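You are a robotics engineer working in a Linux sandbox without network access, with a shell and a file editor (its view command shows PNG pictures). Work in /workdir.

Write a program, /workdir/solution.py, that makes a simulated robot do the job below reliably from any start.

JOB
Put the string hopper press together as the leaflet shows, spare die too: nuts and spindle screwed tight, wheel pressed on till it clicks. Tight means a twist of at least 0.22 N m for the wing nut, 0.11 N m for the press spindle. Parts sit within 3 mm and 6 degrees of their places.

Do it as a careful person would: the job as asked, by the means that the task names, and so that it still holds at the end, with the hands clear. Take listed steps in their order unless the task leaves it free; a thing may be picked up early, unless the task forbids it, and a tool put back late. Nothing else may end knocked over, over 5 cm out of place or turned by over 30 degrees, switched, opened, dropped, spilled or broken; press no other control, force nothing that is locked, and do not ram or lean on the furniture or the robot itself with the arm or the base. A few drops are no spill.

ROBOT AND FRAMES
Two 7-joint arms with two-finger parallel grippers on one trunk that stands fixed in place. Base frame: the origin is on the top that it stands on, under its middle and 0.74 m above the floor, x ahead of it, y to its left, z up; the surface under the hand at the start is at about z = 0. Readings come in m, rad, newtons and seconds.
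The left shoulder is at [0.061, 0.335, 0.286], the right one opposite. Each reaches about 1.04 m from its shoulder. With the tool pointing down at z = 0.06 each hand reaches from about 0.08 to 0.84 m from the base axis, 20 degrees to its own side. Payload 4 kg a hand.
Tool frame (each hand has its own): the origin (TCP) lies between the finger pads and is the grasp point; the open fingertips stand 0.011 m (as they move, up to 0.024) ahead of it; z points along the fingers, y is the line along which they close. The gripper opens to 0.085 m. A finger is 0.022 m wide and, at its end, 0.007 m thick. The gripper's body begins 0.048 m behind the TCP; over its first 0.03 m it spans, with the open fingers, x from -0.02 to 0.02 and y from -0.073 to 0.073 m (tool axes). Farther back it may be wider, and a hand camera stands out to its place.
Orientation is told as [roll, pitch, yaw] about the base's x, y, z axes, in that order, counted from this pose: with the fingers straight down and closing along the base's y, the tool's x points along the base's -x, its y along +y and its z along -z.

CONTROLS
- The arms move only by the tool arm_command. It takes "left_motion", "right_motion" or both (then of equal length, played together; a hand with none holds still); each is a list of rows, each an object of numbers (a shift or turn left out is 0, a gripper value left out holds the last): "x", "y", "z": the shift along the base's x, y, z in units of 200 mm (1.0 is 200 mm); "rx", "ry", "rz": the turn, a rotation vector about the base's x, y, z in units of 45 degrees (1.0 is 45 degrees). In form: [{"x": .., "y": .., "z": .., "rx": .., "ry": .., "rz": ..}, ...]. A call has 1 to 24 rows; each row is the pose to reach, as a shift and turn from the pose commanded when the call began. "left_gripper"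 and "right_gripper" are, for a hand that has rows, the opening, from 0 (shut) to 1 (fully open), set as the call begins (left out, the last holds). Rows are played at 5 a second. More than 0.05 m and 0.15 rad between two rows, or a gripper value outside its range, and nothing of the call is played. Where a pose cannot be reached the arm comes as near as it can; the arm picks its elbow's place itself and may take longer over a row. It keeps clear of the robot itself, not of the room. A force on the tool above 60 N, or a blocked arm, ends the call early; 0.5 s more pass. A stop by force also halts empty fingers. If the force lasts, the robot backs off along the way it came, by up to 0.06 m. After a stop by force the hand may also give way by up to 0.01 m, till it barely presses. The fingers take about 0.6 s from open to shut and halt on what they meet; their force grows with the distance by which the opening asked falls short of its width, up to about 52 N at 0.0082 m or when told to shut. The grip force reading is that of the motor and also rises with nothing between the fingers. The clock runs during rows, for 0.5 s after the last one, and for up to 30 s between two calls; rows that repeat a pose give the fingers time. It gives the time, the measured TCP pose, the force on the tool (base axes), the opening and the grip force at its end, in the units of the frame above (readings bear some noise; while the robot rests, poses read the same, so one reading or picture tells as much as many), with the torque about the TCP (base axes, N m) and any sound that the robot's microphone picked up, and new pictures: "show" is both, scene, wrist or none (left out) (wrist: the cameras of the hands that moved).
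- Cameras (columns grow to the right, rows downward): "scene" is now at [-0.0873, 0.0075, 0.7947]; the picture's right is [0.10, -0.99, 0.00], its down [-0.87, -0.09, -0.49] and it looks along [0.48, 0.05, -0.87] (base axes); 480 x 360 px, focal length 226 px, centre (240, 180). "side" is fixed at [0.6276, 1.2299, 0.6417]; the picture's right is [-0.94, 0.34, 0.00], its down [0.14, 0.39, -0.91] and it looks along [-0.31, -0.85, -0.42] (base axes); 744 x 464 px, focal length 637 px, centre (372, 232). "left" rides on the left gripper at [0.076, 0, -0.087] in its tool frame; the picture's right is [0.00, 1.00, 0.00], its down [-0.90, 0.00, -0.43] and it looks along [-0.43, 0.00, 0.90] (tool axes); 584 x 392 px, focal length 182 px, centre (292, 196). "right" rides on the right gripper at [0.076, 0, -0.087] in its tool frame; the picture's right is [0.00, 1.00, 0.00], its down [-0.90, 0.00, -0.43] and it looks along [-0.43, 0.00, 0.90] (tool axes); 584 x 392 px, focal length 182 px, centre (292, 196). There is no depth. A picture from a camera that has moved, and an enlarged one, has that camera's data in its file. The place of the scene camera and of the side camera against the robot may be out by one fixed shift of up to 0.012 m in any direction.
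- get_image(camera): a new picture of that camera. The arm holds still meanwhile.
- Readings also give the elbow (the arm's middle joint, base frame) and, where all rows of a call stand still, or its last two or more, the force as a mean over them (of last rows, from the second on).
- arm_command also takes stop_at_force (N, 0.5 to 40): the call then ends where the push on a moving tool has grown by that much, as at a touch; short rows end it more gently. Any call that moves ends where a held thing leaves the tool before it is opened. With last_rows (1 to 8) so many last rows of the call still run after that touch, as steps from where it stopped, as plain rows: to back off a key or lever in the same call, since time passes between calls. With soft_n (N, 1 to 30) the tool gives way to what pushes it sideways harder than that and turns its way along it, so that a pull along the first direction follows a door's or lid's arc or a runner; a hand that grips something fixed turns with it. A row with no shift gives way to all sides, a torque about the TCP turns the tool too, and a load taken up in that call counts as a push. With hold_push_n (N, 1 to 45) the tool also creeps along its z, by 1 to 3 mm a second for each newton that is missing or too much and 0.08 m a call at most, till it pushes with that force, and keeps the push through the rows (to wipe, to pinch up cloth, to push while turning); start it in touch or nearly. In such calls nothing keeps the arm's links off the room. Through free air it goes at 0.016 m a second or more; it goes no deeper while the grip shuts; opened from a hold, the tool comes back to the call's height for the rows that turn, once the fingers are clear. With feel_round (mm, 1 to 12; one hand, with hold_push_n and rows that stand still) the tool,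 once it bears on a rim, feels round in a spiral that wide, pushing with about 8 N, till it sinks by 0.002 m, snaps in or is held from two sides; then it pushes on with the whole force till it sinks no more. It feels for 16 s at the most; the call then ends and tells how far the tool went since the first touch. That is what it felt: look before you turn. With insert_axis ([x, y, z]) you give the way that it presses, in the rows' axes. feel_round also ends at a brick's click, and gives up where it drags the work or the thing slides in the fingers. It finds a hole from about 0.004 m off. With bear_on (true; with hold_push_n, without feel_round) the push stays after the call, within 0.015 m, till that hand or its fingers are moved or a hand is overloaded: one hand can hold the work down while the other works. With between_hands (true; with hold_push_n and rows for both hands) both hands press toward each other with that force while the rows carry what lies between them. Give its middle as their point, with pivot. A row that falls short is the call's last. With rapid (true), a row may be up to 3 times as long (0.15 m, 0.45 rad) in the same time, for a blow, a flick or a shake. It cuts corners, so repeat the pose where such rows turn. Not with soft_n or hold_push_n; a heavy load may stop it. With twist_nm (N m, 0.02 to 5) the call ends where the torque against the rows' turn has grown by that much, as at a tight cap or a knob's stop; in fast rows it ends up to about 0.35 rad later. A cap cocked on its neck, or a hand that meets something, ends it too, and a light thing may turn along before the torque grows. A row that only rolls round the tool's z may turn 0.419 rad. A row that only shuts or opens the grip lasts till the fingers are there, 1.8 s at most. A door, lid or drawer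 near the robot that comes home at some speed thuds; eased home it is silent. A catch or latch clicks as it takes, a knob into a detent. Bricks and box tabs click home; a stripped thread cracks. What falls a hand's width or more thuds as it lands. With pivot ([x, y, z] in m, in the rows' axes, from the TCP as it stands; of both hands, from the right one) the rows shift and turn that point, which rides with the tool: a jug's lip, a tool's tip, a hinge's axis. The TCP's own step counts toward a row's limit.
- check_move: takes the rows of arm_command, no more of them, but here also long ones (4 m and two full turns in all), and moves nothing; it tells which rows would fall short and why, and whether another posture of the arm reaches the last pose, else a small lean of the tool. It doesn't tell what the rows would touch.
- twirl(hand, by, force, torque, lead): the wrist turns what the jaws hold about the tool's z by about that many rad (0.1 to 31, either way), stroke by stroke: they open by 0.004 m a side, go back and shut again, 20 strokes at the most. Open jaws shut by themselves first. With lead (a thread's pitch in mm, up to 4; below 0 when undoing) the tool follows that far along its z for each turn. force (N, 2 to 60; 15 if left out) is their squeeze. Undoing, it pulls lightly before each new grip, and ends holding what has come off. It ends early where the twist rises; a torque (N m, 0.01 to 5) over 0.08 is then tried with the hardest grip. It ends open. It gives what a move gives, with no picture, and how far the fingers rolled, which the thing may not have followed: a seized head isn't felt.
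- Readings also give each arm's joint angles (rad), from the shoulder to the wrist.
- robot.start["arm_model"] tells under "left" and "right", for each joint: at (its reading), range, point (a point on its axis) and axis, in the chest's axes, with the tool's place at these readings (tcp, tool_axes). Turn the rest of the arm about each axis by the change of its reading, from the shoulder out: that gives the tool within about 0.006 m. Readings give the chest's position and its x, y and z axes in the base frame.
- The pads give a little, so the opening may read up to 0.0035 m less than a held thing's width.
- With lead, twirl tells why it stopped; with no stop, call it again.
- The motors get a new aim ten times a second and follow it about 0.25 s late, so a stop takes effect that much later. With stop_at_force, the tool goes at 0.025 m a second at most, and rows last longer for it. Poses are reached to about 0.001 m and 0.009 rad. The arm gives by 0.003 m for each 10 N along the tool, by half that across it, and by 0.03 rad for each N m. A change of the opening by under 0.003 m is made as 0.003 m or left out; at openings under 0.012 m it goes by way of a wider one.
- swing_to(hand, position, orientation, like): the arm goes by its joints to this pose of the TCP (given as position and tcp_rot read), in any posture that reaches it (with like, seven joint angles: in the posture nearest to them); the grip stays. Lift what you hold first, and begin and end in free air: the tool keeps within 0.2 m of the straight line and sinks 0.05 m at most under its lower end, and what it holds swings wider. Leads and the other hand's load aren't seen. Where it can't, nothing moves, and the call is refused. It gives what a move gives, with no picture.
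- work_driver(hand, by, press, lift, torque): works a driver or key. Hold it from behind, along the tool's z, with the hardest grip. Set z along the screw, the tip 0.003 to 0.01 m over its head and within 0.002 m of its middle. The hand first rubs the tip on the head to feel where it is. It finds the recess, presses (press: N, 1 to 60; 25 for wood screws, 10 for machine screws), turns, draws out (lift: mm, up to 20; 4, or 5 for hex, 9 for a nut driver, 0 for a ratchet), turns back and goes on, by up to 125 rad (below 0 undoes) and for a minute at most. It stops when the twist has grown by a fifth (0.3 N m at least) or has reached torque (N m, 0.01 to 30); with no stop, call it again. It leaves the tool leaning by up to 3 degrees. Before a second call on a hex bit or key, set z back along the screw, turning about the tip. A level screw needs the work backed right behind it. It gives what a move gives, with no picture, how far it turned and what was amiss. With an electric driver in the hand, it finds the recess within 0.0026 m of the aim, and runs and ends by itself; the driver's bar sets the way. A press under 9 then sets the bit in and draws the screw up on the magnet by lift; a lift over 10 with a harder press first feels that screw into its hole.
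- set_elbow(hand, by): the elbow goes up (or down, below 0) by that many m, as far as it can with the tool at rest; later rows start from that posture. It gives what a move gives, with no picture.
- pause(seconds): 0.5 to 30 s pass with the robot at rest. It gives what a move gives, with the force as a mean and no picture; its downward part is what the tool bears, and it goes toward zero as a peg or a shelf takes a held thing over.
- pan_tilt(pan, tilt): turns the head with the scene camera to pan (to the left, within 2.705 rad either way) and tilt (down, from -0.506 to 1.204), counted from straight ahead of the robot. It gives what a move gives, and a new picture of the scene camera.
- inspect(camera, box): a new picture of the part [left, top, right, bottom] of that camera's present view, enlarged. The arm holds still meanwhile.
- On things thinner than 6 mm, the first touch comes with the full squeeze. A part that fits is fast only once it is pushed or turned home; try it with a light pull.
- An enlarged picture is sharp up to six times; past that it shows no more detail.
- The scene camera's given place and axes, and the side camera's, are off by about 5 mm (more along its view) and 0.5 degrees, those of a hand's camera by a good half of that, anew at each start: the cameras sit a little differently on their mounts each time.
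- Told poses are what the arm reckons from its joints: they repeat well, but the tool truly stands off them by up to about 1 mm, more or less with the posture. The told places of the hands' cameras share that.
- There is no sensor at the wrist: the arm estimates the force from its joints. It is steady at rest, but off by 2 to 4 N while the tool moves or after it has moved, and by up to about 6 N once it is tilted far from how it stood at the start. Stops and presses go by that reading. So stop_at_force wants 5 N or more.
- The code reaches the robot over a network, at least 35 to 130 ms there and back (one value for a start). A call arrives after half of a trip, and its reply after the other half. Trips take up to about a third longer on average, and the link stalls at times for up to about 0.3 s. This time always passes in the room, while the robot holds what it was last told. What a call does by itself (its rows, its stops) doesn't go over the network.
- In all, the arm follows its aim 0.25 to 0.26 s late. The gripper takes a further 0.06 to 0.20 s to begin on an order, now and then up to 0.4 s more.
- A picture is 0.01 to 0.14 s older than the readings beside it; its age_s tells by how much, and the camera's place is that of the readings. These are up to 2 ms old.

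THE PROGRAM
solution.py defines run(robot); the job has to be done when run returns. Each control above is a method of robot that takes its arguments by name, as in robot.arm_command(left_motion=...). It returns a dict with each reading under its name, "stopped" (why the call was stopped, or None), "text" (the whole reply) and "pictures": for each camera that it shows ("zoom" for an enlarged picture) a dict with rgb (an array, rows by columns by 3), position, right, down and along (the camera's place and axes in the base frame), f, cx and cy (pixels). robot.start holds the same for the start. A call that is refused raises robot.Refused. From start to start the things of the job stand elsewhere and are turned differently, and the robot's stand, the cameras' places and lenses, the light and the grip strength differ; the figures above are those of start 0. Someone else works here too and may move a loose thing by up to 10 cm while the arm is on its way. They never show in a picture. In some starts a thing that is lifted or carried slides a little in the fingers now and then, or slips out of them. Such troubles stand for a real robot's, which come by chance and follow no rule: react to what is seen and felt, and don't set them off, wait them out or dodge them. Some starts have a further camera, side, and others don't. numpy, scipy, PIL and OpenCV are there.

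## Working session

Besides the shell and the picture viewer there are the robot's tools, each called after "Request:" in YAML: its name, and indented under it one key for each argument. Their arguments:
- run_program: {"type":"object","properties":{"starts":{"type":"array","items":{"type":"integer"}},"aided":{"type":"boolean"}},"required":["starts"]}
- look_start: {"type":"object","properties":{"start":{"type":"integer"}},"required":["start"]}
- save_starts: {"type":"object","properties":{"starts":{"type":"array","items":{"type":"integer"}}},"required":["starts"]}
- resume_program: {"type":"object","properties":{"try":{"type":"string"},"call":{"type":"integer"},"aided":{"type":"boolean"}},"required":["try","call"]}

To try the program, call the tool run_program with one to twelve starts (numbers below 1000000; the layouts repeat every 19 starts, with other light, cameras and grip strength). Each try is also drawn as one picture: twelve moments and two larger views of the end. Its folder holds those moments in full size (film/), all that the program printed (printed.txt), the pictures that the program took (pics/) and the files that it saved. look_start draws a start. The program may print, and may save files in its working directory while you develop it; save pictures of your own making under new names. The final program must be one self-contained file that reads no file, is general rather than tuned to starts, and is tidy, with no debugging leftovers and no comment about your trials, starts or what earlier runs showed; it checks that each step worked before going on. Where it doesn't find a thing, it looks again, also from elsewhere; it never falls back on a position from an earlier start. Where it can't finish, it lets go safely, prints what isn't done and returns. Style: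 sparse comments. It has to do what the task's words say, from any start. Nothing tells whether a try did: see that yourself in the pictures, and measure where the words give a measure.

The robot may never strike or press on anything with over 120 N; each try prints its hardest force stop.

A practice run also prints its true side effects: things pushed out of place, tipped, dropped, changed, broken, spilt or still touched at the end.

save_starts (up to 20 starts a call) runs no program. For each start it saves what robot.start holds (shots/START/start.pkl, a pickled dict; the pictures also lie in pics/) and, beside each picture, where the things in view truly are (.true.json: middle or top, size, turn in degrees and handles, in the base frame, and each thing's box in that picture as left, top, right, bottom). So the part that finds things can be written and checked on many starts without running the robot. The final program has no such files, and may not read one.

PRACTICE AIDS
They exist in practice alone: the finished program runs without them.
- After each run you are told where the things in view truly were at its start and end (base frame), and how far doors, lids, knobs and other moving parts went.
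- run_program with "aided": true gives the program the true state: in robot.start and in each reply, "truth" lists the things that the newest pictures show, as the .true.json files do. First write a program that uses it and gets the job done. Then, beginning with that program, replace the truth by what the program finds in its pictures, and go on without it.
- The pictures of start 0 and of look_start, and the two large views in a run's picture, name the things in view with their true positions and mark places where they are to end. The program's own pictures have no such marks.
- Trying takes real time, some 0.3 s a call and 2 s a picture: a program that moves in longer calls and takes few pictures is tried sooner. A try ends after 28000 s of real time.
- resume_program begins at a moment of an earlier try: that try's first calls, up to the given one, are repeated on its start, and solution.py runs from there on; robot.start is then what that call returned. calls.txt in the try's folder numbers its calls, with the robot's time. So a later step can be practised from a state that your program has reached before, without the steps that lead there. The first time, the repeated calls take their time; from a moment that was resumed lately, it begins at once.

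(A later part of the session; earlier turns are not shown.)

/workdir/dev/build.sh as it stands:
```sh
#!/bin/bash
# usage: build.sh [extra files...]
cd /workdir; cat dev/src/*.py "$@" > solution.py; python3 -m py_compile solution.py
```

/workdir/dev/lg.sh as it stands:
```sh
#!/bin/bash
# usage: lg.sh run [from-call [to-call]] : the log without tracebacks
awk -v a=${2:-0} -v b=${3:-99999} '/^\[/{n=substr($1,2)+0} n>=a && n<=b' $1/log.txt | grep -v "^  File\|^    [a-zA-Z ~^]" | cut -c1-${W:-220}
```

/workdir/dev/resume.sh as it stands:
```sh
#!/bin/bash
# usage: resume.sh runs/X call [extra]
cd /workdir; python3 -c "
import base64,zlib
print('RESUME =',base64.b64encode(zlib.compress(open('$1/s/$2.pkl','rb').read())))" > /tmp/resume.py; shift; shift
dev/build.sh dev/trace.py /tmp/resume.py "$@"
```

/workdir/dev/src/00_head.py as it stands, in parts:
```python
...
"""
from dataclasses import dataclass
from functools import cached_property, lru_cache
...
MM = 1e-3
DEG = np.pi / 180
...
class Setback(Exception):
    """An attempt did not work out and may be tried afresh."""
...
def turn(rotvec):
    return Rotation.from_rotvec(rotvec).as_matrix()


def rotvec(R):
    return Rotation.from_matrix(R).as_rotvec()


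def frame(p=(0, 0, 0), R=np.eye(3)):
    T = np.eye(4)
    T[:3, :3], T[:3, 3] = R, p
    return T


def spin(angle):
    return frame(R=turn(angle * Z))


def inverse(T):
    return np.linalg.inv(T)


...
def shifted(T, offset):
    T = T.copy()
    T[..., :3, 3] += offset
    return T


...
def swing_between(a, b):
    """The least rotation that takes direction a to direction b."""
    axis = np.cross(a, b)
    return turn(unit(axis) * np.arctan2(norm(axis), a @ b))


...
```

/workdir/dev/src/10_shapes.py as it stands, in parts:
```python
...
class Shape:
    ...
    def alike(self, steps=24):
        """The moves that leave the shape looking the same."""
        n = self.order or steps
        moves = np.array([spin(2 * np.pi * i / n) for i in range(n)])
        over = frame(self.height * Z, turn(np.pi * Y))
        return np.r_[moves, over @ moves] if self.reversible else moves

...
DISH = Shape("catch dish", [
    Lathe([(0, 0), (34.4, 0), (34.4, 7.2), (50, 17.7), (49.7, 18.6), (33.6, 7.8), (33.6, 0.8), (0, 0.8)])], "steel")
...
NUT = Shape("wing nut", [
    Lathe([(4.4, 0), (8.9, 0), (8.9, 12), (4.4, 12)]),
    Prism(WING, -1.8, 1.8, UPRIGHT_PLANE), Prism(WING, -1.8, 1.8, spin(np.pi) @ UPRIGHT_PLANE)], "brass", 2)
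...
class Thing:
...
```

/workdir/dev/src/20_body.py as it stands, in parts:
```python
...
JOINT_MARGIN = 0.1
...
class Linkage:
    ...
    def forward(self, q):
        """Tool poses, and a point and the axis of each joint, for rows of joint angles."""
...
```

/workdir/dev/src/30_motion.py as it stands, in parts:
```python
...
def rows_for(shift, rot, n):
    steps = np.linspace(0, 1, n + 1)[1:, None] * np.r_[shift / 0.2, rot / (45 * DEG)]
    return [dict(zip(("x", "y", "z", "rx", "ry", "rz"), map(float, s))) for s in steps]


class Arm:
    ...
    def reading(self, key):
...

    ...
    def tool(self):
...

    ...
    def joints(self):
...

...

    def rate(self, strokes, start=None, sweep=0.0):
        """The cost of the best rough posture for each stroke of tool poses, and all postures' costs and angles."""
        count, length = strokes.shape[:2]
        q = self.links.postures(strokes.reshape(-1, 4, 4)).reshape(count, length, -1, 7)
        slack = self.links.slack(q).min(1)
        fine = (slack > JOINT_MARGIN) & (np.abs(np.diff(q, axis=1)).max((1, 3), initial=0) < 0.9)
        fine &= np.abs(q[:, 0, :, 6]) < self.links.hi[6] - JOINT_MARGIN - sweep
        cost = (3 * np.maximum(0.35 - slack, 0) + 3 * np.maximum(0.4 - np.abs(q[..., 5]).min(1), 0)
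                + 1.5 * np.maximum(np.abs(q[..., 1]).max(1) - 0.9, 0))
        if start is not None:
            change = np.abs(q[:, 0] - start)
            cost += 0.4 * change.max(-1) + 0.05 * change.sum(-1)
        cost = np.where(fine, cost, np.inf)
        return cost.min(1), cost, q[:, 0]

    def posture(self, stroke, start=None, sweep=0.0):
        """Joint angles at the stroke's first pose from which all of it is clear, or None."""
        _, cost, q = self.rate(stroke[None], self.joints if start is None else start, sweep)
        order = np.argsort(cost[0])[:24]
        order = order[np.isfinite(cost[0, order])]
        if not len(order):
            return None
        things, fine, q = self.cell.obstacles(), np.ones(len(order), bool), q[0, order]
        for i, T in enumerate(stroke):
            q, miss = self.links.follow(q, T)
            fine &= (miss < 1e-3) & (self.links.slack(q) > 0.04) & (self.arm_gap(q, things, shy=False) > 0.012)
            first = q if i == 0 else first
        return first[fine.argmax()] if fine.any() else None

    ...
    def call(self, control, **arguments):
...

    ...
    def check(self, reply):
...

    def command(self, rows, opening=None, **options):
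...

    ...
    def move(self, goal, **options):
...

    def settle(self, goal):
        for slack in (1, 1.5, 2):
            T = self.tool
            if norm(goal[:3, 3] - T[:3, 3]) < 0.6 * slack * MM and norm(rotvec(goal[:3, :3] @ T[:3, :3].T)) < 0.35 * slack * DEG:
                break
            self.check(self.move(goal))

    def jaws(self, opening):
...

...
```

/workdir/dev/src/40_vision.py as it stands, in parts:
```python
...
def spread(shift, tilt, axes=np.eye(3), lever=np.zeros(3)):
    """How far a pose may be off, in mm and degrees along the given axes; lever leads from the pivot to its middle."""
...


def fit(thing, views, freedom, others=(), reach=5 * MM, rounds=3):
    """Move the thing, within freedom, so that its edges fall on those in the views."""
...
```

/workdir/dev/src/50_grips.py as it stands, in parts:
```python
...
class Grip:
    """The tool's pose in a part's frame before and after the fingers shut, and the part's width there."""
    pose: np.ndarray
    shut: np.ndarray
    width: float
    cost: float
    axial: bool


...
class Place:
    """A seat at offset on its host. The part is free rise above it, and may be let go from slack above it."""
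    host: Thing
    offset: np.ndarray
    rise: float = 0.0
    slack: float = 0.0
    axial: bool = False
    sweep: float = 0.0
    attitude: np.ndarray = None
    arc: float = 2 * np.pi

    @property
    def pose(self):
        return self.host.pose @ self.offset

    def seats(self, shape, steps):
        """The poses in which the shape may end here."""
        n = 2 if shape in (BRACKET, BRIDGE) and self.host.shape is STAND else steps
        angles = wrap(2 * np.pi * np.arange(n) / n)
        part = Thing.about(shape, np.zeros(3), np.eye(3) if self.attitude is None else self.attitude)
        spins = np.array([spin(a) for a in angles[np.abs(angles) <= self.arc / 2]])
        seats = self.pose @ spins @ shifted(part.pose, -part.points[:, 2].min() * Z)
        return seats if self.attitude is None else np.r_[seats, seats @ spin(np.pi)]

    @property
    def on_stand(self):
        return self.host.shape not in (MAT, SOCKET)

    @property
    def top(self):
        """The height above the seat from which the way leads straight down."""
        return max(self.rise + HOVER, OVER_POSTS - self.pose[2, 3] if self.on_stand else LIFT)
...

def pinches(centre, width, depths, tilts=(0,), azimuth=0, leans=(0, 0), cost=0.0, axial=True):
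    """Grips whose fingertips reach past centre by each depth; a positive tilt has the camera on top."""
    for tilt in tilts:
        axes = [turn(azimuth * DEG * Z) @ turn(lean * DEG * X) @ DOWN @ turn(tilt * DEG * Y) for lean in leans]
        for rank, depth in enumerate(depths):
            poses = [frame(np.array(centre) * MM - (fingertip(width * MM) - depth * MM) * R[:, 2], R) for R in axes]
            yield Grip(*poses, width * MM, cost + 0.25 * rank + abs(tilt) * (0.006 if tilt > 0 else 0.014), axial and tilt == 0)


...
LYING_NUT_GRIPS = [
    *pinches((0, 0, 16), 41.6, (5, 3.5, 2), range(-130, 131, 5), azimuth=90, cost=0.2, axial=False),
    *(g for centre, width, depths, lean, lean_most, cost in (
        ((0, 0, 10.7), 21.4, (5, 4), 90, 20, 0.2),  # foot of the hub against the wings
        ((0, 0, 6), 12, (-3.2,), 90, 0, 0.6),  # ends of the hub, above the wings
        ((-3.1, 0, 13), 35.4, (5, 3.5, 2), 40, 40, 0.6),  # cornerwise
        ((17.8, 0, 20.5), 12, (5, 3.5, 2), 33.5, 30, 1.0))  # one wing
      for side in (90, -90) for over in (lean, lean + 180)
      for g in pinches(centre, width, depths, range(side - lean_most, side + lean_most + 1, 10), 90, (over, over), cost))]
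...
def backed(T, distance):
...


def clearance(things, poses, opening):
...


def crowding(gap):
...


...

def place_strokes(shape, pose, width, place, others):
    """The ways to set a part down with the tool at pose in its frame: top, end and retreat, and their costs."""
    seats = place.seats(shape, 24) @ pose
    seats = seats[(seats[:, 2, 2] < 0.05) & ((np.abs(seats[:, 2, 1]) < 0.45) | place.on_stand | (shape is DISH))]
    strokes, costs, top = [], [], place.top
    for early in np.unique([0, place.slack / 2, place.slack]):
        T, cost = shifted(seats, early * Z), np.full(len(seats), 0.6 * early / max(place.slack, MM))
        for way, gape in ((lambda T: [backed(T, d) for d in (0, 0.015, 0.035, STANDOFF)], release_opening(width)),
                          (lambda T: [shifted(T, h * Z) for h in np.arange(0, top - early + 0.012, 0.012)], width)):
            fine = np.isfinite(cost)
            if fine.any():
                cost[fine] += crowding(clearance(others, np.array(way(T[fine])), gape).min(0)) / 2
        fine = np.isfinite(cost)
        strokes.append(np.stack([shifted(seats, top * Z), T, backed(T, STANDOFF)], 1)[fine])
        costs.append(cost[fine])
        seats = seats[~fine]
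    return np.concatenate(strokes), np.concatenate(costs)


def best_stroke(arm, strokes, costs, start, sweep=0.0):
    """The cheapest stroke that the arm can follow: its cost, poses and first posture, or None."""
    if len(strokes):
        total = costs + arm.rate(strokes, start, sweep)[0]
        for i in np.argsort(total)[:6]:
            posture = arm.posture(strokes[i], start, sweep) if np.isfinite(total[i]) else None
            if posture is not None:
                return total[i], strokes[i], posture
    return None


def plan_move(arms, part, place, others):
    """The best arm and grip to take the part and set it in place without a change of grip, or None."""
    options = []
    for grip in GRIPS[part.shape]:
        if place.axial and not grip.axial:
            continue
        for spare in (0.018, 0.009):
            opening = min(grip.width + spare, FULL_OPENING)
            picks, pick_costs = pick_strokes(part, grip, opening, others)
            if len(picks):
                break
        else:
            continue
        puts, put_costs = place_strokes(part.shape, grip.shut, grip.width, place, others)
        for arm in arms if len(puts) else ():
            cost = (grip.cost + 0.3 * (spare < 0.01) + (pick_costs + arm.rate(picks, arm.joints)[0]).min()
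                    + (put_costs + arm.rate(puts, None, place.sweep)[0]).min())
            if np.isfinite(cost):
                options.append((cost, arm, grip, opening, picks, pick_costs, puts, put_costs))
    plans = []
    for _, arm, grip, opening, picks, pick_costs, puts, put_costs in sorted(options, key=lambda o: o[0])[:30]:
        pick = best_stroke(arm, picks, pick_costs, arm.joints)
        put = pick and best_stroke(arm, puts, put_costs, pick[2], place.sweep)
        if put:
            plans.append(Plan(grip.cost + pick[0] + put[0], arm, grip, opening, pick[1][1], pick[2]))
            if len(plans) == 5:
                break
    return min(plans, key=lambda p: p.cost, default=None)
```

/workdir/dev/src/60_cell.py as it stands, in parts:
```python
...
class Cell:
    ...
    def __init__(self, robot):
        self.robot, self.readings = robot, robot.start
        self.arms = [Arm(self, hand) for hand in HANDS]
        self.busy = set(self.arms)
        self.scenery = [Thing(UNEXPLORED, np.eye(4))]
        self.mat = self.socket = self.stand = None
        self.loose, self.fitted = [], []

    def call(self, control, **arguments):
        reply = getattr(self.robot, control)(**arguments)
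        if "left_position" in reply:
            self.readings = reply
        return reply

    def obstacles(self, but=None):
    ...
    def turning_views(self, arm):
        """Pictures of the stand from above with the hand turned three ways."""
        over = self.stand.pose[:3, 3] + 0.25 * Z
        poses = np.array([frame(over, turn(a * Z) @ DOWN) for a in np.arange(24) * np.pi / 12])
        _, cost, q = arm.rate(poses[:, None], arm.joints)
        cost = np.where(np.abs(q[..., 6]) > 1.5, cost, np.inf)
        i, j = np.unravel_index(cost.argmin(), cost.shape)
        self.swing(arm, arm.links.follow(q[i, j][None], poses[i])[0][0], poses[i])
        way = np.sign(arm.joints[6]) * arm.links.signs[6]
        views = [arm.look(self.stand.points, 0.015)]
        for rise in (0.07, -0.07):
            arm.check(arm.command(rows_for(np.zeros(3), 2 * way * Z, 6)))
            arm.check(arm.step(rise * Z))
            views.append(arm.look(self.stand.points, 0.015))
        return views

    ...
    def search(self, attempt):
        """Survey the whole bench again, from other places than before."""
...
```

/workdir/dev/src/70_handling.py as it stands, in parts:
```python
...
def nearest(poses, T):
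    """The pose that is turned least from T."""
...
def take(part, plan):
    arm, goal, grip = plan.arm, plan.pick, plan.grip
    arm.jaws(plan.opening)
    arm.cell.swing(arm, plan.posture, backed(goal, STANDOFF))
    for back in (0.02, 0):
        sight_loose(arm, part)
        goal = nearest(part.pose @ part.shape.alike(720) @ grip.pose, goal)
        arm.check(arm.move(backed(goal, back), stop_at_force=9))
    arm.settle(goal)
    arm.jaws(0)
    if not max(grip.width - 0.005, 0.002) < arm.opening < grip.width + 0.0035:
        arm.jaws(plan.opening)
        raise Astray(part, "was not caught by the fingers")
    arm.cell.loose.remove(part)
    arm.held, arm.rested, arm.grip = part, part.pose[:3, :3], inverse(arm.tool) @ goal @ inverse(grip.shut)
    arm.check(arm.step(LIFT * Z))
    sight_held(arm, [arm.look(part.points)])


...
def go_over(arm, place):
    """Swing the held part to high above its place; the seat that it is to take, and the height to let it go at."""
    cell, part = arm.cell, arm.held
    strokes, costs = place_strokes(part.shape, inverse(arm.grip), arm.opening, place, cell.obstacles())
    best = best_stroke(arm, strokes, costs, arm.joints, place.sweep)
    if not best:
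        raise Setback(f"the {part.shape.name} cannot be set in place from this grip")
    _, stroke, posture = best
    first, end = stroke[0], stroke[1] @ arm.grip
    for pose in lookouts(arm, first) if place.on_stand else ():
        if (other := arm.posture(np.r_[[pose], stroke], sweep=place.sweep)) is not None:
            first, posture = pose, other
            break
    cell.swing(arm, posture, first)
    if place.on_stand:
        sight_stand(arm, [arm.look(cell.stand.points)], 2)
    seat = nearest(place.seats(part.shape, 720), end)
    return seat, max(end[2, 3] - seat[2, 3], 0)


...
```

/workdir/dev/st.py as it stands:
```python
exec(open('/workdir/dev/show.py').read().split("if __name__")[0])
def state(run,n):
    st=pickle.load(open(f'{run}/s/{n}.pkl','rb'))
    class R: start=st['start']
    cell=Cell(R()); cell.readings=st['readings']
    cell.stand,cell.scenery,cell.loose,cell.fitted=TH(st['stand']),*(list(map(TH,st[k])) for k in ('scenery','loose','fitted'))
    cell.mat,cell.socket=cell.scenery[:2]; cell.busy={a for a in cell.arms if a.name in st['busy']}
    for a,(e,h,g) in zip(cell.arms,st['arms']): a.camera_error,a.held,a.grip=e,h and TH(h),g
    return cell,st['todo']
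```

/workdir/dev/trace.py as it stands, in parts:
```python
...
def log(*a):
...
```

```bash
cd /workdir; cat > /tmp/e1.py <<'EOF'
def EXPERIMENT(cell):
    arm = cell.arms[0]; part = cell.loose[-1]
    def tq(tag):
        t = []
        for i in range(8):
            arm.command([{}]); t.append(arm.reading("ft_torque")[2])
        log("TQ", tag, "%.2f +- %.2f" % (np.mean(t), np.std(t)), "yaw %.1f" % (arm.reading("tcp_rot")[2] / DEG), "o %.1f" % (arm.opening * 1e3))
    arm.call("twirl", hand=arm.name, by=3, force=30, torque=0.35, lead=1.25)
    arm.command(rows_for(np.zeros(3), 4 * DEG * Z, 1)); tq("open")
    arm.jaws(0); tq("shut")
    for i in range(14):
        arm.command(rows_for(np.zeros(3), 2.5 * DEG * Z, 1)); tq(i)
    arm.jaws(0.045); tq("open")
    arm.command(rows_for(np.zeros(3), -4 * DEG * Z, 1)); tq("open")
    arm.jaws(0); tq("shut")
    for i in range(22):
        arm.command(rows_for(np.zeros(3), -2.5 * DEG * Z, 1)); tq(i)
    arm.jaws(0.045); tq("open")
EOF
dev/resume.sh runs/028_start2 342 /tmp/e1.py
```

```text
(no output)
```

Request:
resume_program:
  try: "028_start2"
  call: 342

```text
start 2: the program ran to its end; ended at 976 s after 379 calls; force stops 0; side effects: none; picture: runs/033_start2/film.png
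truly, at the start (base frame, m): press stand middle [0.36, -0.035, 0.101], turned -90.0 degrees; steel catch dish middle [0.533, 0.375, 0.02], turned 56.0 degrees; short spacer middle [0.269, 0.329, 0.03], turned 72.0 degrees; long spacer middle [0.223, 0.328, 0.05], turned -178.0 degrees; short spacer middle [0.233, -0.029, 0.03], turned 53.0 degrees; long spacer middle [0.216, 0.286, 0.05], turned 62.0 degrees; barrel bracket middle [0.475, -0.325, 0.028], turned -90.0 degrees; brass noodle die middle [0.147, 0.097, 0.009], turned -171.0 degrees; copper star die middle [0.355, 0.326, 0.019], turned 69.0 degrees; brass barrel middle [0.485, 0.239, 0.041], turned -64.0 degrees; wooden piston middle [0.395, 0.137, 0.036], turned -117.0 degrees; top bridge middle [0.385, -0.325, 0.03], turned -90.0 degrees; wing nut middle [0.235, -0.258, 0.019], turned -23.0 degrees; wing nut middle [0.321, -0.39, 0.019], turned 31.0 degrees; press spindle middle [0.304, -0.286, 0.025], turned 5.0 degrees; black hand wheel middle [0.182, -0.148, 0.017], turned 71.0 degrees
truly, at the end (base frame, m): press stand middle [0.36, -0.035, 0.101], turned -90.0 degrees; steel catch dish middle [0.39, -0.034, 0.038], turned -21.0 degrees; short spacer middle [0.39, 0.046, 0.048], turned -31.0 degrees; long spacer middle [0.39, -0.116, 0.12], turned 81.0 degrees; short spacer middle [0.39, -0.115, 0.048], turned 23.0 degrees; long spacer middle [0.39, 0.045, 0.12], turned -21.0 degrees; barrel bracket middle [0.391, -0.035, 0.074], turned -90.0 degrees; brass noodle die middle [0.391, -0.035, 0.077], turned 142.0 degrees; copper star die middle [0.31, 0.026, 0.037], turned 24.0 degrees; brass barrel middle [0.392, -0.035, 0.103], turned -94.0 degrees; wooden piston middle [0.392, -0.035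, 0.124], turned -177.0 degrees; top bridge middle [0.39, -0.035, 0.168], turned -91.0 degrees; wing nut middle [0.235, -0.258, 0.019], turned -23.0 degrees; wing nut middle [0.321, -0.39, 0.019], turned 31.0 degrees; press spindle middle [0.39, -0.035, 0.184], turned -154.0 degrees; black hand wheel middle [0.182, -0.148, 0.017], turned 71.0 degrees
```

```bash
cd /workdir; W=300 dev/lg.sh runs/033_start2 | grep "TQ\|twirl\|heard"
```

```text
[343 t=686]     twirl l  {'by': 3, 'force': 30, 'torque': 0.35, 'lead': 1.25} -> [389.8 -34.4 217.5] F [ 1.  -1.8 -0.4] T [14. 23.  0.] o 44.9 ff 0.1 j7 0.744 STOP the twist at the wrist rose to the torque asked for fingers rolled: 0.035 | strokes: 2
[352 t=693] TQ open -0.12 +- 0.01 yaw 81.6 o 44.9
[361 t=701] TQ shut -0.10 +- 0.01 yaw 81.6 o 29.5
[370 t=708] TQ 0 -0.12 +- 0.03 yaw 84.0 o 29.5
[379 t=715] TQ 1 -0.20 +- 0.02 yaw 86.3 o 29.5
[388 t=722] TQ 2 -0.27 +- 0.02 yaw 88.8 o 29.5
[397 t=728] TQ 3 -0.19 +- 0.02 yaw 91.2 o 29.5
[406 t=735] TQ 4 -0.13 +- 0.01 yaw 93.7 o 29.5
[415 t=742] TQ 5 -0.07 +- 0.01 yaw 96.3 o 29.5
[424 t=749] TQ 6 -0.25 +- 0.01 yaw 99.0 o 29.5
[433 t=756] TQ 7 -0.04 +- 0.01 yaw 101.5 o 29.5
[442 t=762] TQ 8 -0.01 +- 0.01 yaw 103.9 o 29.5
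[451 t=769] TQ 9 -0.16 +- 0.01 yaw 106.4 o 29.5
[460 t=776] TQ 10 0.03 +- 0.01 yaw 109.0 o 29.5
[469 t=783] TQ 11 0.00 +- 0.01 yaw 111.5 o 29.5
[478 t=790] TQ 12 0.06 +- 0.00 yaw 113.9 o 29.5
[487 t=797] TQ 13 0.09 +- 0.00 yaw 116.5 o 29.5
[496 t=804] TQ open 0.10 +- 0.01 yaw 116.6 o 45.6
[505 t=811] TQ open 0.00 +- 0.01 yaw 112.7 o 45.6
[514 t=818] TQ shut -0.01 +- 0.01 yaw 112.7 o 29.5
[523 t=825] TQ 0 -0.07 +- 0.01 yaw 110.2 o 29.5
[532 t=832] TQ 1 -0.15 +- 0.01 yaw 107.7 o 29.5
[541 t=839] TQ 2 0.14 +- 0.01 yaw 105.2 o 29.5
[550 t=846] TQ 3 0.02 +- 0.01 yaw 102.6 o 29.5
[559 t=852] TQ 4 0.06 +- 0.01 yaw 100.1 o 29.5
[568 t=859] TQ 5 0.10 +- 0.01 yaw 97.6 o 29.5
[577 t=866] TQ 6 0.07 +- 0.01 yaw 95.0 o 29.5
[586 t=873] TQ 7 0.13 +- 0.01 yaw 92.7 o 29.5
[595 t=880] TQ 8 0.04 +- 0.01 yaw 90.3 o 29.5
[604 t=887] TQ 9 0.20 +- 0.01 yaw 87.7 o 29.5
[613 t=894] TQ 10 0.24 +- 0.01 yaw 85.5 o 29.5
[622 t=900] TQ 11 0.22 +- 0.01 yaw 82.7 o 29.5
[631 t=907] TQ 12 0.14 +- 0.01 yaw 80.4 o 29.5
[640 t=914] TQ 13 0.26 +- 0.01 yaw 78.0 o 29.5
[649 t=921] TQ 14 0.66 +- 0.01 yaw 76.0 o 29.5
[658 t=928] TQ 15 0.56 +- 0.02 yaw 73.2 o 30.0
[667 t=935] TQ 16 0.33 +- 0.02 yaw 70.9 o 30.0
[676 t=942] TQ 17 0.31 +- 0.03 yaw 68.1 o 30.0
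[685 t=948] TQ 18 0.28 +- 0.02 yaw 65.5 o 30.0
[694 t=955] TQ 19 0.29 +- 0.03 yaw 62.9 o 29.5
[703 t=962] TQ 20 0.31 +- 0.03 yaw 60.6 o 29.5
[712 t=969] TQ 21 0.55 +- 0.01 yaw 58.5 o 29.5
[721 t=976] TQ open 0.07 +- 0.00 yaw 57.5 o 45.6
```

```bash
cd /workdir; cat > /tmp/e1.py <<'EOF'
def EXPERIMENT(cell):
    part = cell.loose[-1]; arm = cell.arms[0]
    grip = next(pinches((0, 0, 6), 17.8, (4,)))
    part.pose = frame(np.r_[part.pose[:2, 3], cell.stand.pose[2, 3] + 0.166], turn(142 * DEG * Z))
    def look():
        view = arm.look(part.points)
        fits = [fit(Thing(NUT, part.pose @ spin(a * DEG)), [view], spread(0.7, (0.1, 0.1, 8)), cell.obstacles(part), reach=3 * MM) for a in range(-40, 41, 20)]
        part.pose = max(fits, key=lambda f: f.score).thing.pose
        log("TQ nut yaw %.1f" % (np.arctan2(part.pose[1, 0], part.pose[0, 0]) / DEG))
    def goal(T):
        level = frame(part.pose[:3, 3], swing_between(part.axis, Z) @ part.pose[:3, :3])
        return nearest(level @ NUT.alike() @ grip.pose, T)
    look()
    arm.settle(goal(arm.tool)); arm.jaws(0)
    arm.command(rows_for(np.zeros(3), 90 * DEG * Z, 20)); arm.jaws(0.05)
    part.pose = part.pose @ spin(70 * DEG)
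    for k in range(9):
        look()
        arm.settle(goal(arm.tool))
        arm.jaws(0)
        t = []
        for i in range(12):
            r = arm.command(rows_for(np.zeros(3), -5 * DEG * Z, 2))
            t.append(arm.reading("ft_torque")[2])
            if t[-1] > 1.3 or "crack" in r["text"]: break
        o = arm.opening
        arm.jaws(0.05)
        log("TQ", t, "open", arm.reading("ft_torque")[2], "o %.1f" % (o * 1e3))
        part.pose = part.pose @ spin(-30 * DEG)
        if "crack" in r["text"]: break
    look()
EOF
dev/resume.sh runs/023_start2 450 /tmp/e1.py
```

```text
(no output)
```

Request:
resume_program:
  try: "023_start2"
  call: 450

```text
start 2: the program ran to its end; ended at 786 s after 128 calls; force stops 0; side effects: none; picture: runs/034_start2/film.png
truly, at the start (base frame, m): press stand middle [0.36, -0.035, 0.101], turned -90.0 degrees; steel catch dish middle [0.533, 0.375, 0.02], turned 56.0 degrees; short spacer middle [0.269, 0.329, 0.03], turned 72.0 degrees; long spacer middle [0.223, 0.328, 0.05], turned -178.0 degrees; short spacer middle [0.233, -0.029, 0.03], turned 53.0 degrees; long spacer middle [0.216, 0.286, 0.05], turned 62.0 degrees; barrel bracket middle [0.475, -0.325, 0.028], turned -90.0 degrees; brass noodle die middle [0.147, 0.097, 0.009], turned -171.0 degrees; copper star die middle [0.355, 0.326, 0.019], turned 69.0 degrees; brass barrel middle [0.485, 0.239, 0.041], turned -64.0 degrees; wooden piston middle [0.395, 0.137, 0.036], turned -117.0 degrees; top bridge middle [0.385, -0.325, 0.03], turned -90.0 degrees; wing nut middle [0.235, -0.258, 0.019], turned -23.0 degrees; wing nut middle [0.321, -0.39, 0.019], turned 31.0 degrees; press spindle middle [0.304, -0.286, 0.025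], turned 5.0 degrees; black hand wheel middle [0.182, -0.148, 0.017], turned 71.0 degrees
truly, at the end (base frame, m): press stand middle [0.361, -0.035, 0.101], turned -90.0 degrees; steel catch dish middle [0.391, -0.034, 0.038], turned -21.0 degrees; short spacer middle [0.391, 0.046, 0.048], turned -31.0 degrees; long spacer middle [0.39, -0.115, 0.12], turned 81.0 degrees; short spacer middle [0.39, -0.115, 0.048], turned 23.0 degrees; long spacer middle [0.391, 0.046, 0.12], turned -21.0 degrees; barrel bracket middle [0.391, -0.035, 0.074], turned -90.0 degrees; brass noodle die middle [0.391, -0.035, 0.077], turned 142.0 degrees; copper star die middle [0.311, 0.026, 0.037], turned 24.0 degrees; brass barrel middle [0.392, -0.035, 0.103], turned -94.0 degrees; wooden piston middle [0.393, -0.035, 0.124], turned -177.0 degrees; top bridge middle [0.391, -0.035, 0.168], turned -90.0 degrees; wing nut middle [0.391, 0.045, 0.187], turned -109.0 degrees; wing nut middle [0.321, -0.39, 0.019], turned 31.0 degrees; press spindle middle [0.304, -0.286, 0.025], turned 5.0 degrees; black hand wheel middle [0.182, -0.148, 0.017], turned 71.0 degrees
```

```bash
cd /workdir; W=300 dev/lg.sh runs/034_start2 | grep "TQ\|twirl\|heard\|SETB"
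```

```text
[451 t=657] TQ nut yaw 142.4
[456 t=664] TQ nut yaw -159.2
[471 t=680] TQ [0.05, 0.0, 0.04, -0.16, -0.02, -0.02, 0.14, 0.16, 0.03, 0.16, 0.14, 0.13] open 0.0 o 18.0
[472 t=680] TQ nut yaw 146.2
[487 t=694] TQ [0.14, 0.04, -0.02, 0.03, 0.2, 0.23, 0.27, 0.28, 0.53, 0.24, 0.36, 0.49] open 0.06 o 17.5
[488 t=694] TQ nut yaw 118.2
[503 t=711] TQ [0.17, 0.22, -0.07, -0.03, 0.18, 0.4, 0.6, 0.68, 0.9, 1.02, 1.16, 1.25] open -0.04 o 18.5
[504 t=711] TQ nut yaw 92.7
[517 t=724] TQ [0.11, 0.13, -0.12, 0.09, 0.27, 0.46, 0.57, 1.3, 1.31] open 0.05 o 18.7
[518 t=724] TQ nut yaw 83.8
[529 t=737] TQ [0.11, -0.01, -0.08, 0.05, 0.35, 0.51, 1.04, 1.87] open 0.1 o 18.7
[530 t=737] TQ nut yaw 80.1
[541 t=749] TQ [0.03, 0.08, -0.14, 0.15, 0.31, 0.52, 1.07, 1.89] open -0.06 o 19.2
[542 t=749] TQ nut yaw 77.7
[553 t=761] TQ [0.14, 0.22, -0.06, -0.03, 0.44, 0.57, 1.36] open -0.11 o 18.0
[554 t=761] TQ nut yaw 76.9
[565 t=773] TQ [0.13, 0.14, 0.07, 0.06, 0.35, 0.52, 0.97, 1.71] open 0.0 o 18.7
[566 t=773] TQ nut yaw 73.6
[577 t=786] TQ [0.22, 0.03, -0.07, 0.06, 0.3, 0.66, 1.21, 1.88] open 0.0 o 18.7
[578 t=786] TQ nut yaw 70.3
```

```bash
cd /workdir; python3 - <<'EOF'
import re
def sub(f, a, b, n=1):
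    s = open(f).read(); assert a in s, (f, a); open(f, 'w').write(s.replace(a, b) if n == 0 else s.replace(a, b, n))
g = 'dev/src/50_grips.py'
sub(g, "    cost: float\n    axial: bool\n", "    cost: float\n")
sub(g, "    axial: bool = False\n    sweep: float = 0.0\n", "")
sub(g, ", cost=0.0, axial=True):", ", cost=0.0):")
sub(g, ", axial and tilt == 0)", ")")
sub(g, """    *pinches((0, 0, 16), 41.6, (5, 3.5, 2), range(-130, 131, 5), azimuth=90, cost=0.2, axial=False),
""", """    *pinches((0, 0, 16), 41.6, (5, 3.5), range(-130, 131, 10), azimuth=90, cost=1.5),
""")
sub(g, """        ((0, 0, 10.7), 21.4, (5, 4), 90, 20, 0.2),  # foot of the hub against the wings
        ((0, 0, 6), 12, (-3.2,), 90, 0, 0.6),  # ends of the hub, above the wings
        ((-3.1, 0, 13), 35.4, (5, 3.5, 2), 40, 40, 0.6),  # cornerwise
        ((17.8, 0, 20.5), 12, (5, 3.5, 2), 33.5, 30, 1.0))  # one wing
""", """        ((16.9, 0, 19.2), 12, (6, 5, 3.5), 33.5, 30, 0.0),  # one wing
        ((0, 0, 10.7), 21.4, (5, 4), 90, 20, 0.2),  # foot of the hub against the wings
        ((0, 0, 6), 12, (-3.2,), 90, 0, 1.0),  # ends of the hub, above the wings
        ((-3.1, 0, 13), 35.4, (5, 3.5, 2), 40, 40, 1.0))  # cornerwise
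""")
sub(g, '''def place_strokes(shape, pose, width, place, others):
    """The ways to set a part down with the tool at pose in its frame: top, end and retreat, and their costs."""
    seats = place.seats(shape, 24) @ pose
''', '''def place_strokes(shape, pose, width, place, others, held=False):
    """The ways to set a part down with the tool at pose in its frame: top, end and retreat, and their costs.

    Some room is kept in reserve until the part is held, as it never lies in the fingers quite as planned.
    """
    seats = place.seats(shape, 72 if held else 24) @ pose
    seats = seats[(seats[:, 2, 2] < 0.05 + 0.1 * held) & ((np.abs(seats[:, 2, 1]) < 0.45 + 0.1 * held) | place.on_stand | (shape is DISH))]
''')
sub(g, """    seats = seats[(seats[:, 2, 2] < 0.05) & ((np.abs(seats[:, 2, 1]) < 0.45) | place.on_stand | (shape is DISH))]
""", "")
sub(g, """    for early in np.unique([0, place.slack / 2, place.slack]):
        T, cost = shifted(seats, early * Z), np.full(len(seats), 0.6 * early / max(place.slack, MM))
""", """    for share, reserve in ((0, 0), (0.3, 0), (0.6, 0), (1, 0), (1, MM))[:5 if held else 3 if place.slack else 1]:
        early = share * place.slack
        T, cost = shifted(seats, early * Z), np.full(len(seats), share + 2 * bool(reserve), float)
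""")
sub(g, "cost[fine] += crowding(clearance(others, np.array(way(T[fine])), gape).min(0)) / 2", "cost[fine] += crowding(clearance(others, np.array(way(T[fine])), gape).min(0) + reserve) / 2")
sub(g, "def best_stroke(arm, strokes, costs, start, sweep=0.0):", "def best_stroke(arm, strokes, costs, start):")
sub(g, "start, sweep)", "start)", 0)
sub(g, """        if place.axial and not grip.axial:
            continue
""", "")
sub(g, "arm.rate(puts, None, place.sweep)", "arm.rate(puts)")
sub(g, "pick[2], place.sweep)", "pick[2])")
m = 'dev/src/30_motion.py'
sub(m, "start=None, sweep=0.0)", "start=None)", 0)
sub(m, "        fine &= np.abs(q[:, 0, :, 6]) < self.links.hi[6] - JOINT_MARGIN - sweep\n", "")
sub(m, "else start, sweep)", "else start)")
sub(m, """    def settle(self, goal):""", """    def roll(self, angle, per_row=0.4, **options):
        \"\"\"Turn the tool about its own axis, clockwise if it points down.\"\"\"
        return self.command(rows_for(np.zeros(3), angle * self.tool[:3, 2], min(24, 1 + int(abs(angle) / per_row))), **options)

    def settle(self, goal):""")
sub(m, """    @property
    def balls(self):
        \"\"\"The hand and""", """    @property
    def twist(self):
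        \"\"\"The torque against a roll of the tool.\"\"\"
        return -self.tool[:3, 2] @ self.reading("ft_torque")

    @property
    def wrist(self):
        \"\"\"The last joint's angle, counted the way the tool rolls.\"\"\"
        return self.joints[6] * self.links.signs[6]

    @property
    def balls(self):
        \"\"\"The hand and""")
h = 'dev/src/70_handling.py'
sub(h, "place, cell.obstacles())\n    best = best_stroke(arm, strokes, costs, arm.joints, place.sweep)", "place, cell.obstacles(), held=True)\n    best = best_stroke(arm, strokes, costs, arm.joints)")
sub(h, ", sweep=place.sweep)", ")")
sub(h, "place_strokes(part.shape, inverse(arm.grip), arm.opening, place, cell.obstacles())", "place_strokes(part.shape, inverse(arm.grip), arm.opening, place, cell.obstacles(), held=True)")
sub(h, """        arm.check(arm.move(backed(goal, back), stop_at_force=9))
""", """        if clearance(arm.cell.obstacles(part), goal, plan.opening) < -1.2 * MM:
            raise Setback(f"the {part.shape.name} needs another grip as it now lies")
        arm.check(arm.move(backed(goal, back), stop_at_force=9))
""")
c = 'dev/src/60_cell.py'
sub(c, """        way = np.sign(arm.joints[6]) * arm.links.signs[6]
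""", """        way = -np.sign(arm.wrist)
""")
sub(c, "arm.check(arm.command(rows_for(np.zeros(3), 2 * way * Z, 6)))", "arm.check(arm.roll(2 * way))")
sub(c, "        self.loose, self.fitted = [], []\n", "        self.loose, self.fitted, self.clicks = [], [], 0\n")
sub(c, "            self.readings = reply\n", "            self.readings = reply\n        self.clicks += bool(re.search(r\"heard:.*(snap|click)\", reply[\"text\"]))\n")
sub('dev/src/00_head.py', "from dataclasses", "import re\nfrom dataclasses")
EOF
python3 - <<'EOF'
exec(open('/workdir/dev/st.py').read())
cell,_=state('/workdir/runs/023_start2',450)
for a in cell.arms:
    q=a.joints[None]; T0=a.links.forward(q)[0][0]; q2=q.copy(); q2[0,6]+=0.1; T1=a.links.forward(q2)[0][0]
    print(a.name,a.links.signs,rotvec(T0[:3,:3].T@T1[:3,:3]), a.links.tool_at_zero.round(2).tolist())
EOF
grep -h "heard" runs/*/log.txt | grep -o "heard: .*" | sort | uniq -c
```

```text
left [-1.  1.  1.  1.  1.  1.  1.] [0.  0.  0.1] [[-1.0, 0.0, -0.0], [-0.0, -1.0, -0.0], [-0.0, -0.0, 1.0]]
right [ 1.  1. -1.  1. -1.  1. -1.] [ 0.  -0.  -0.1] [[-1.0, 0.0, 0.0], [-0.0, -1.0, 0.0], [0.0, 0.0, 1.0]]
      2 heard: snap
      1 heard: thud
      1 heard: thud | stopped (left hand): the held thing left the tool; the commanded pose is now the measured one
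```

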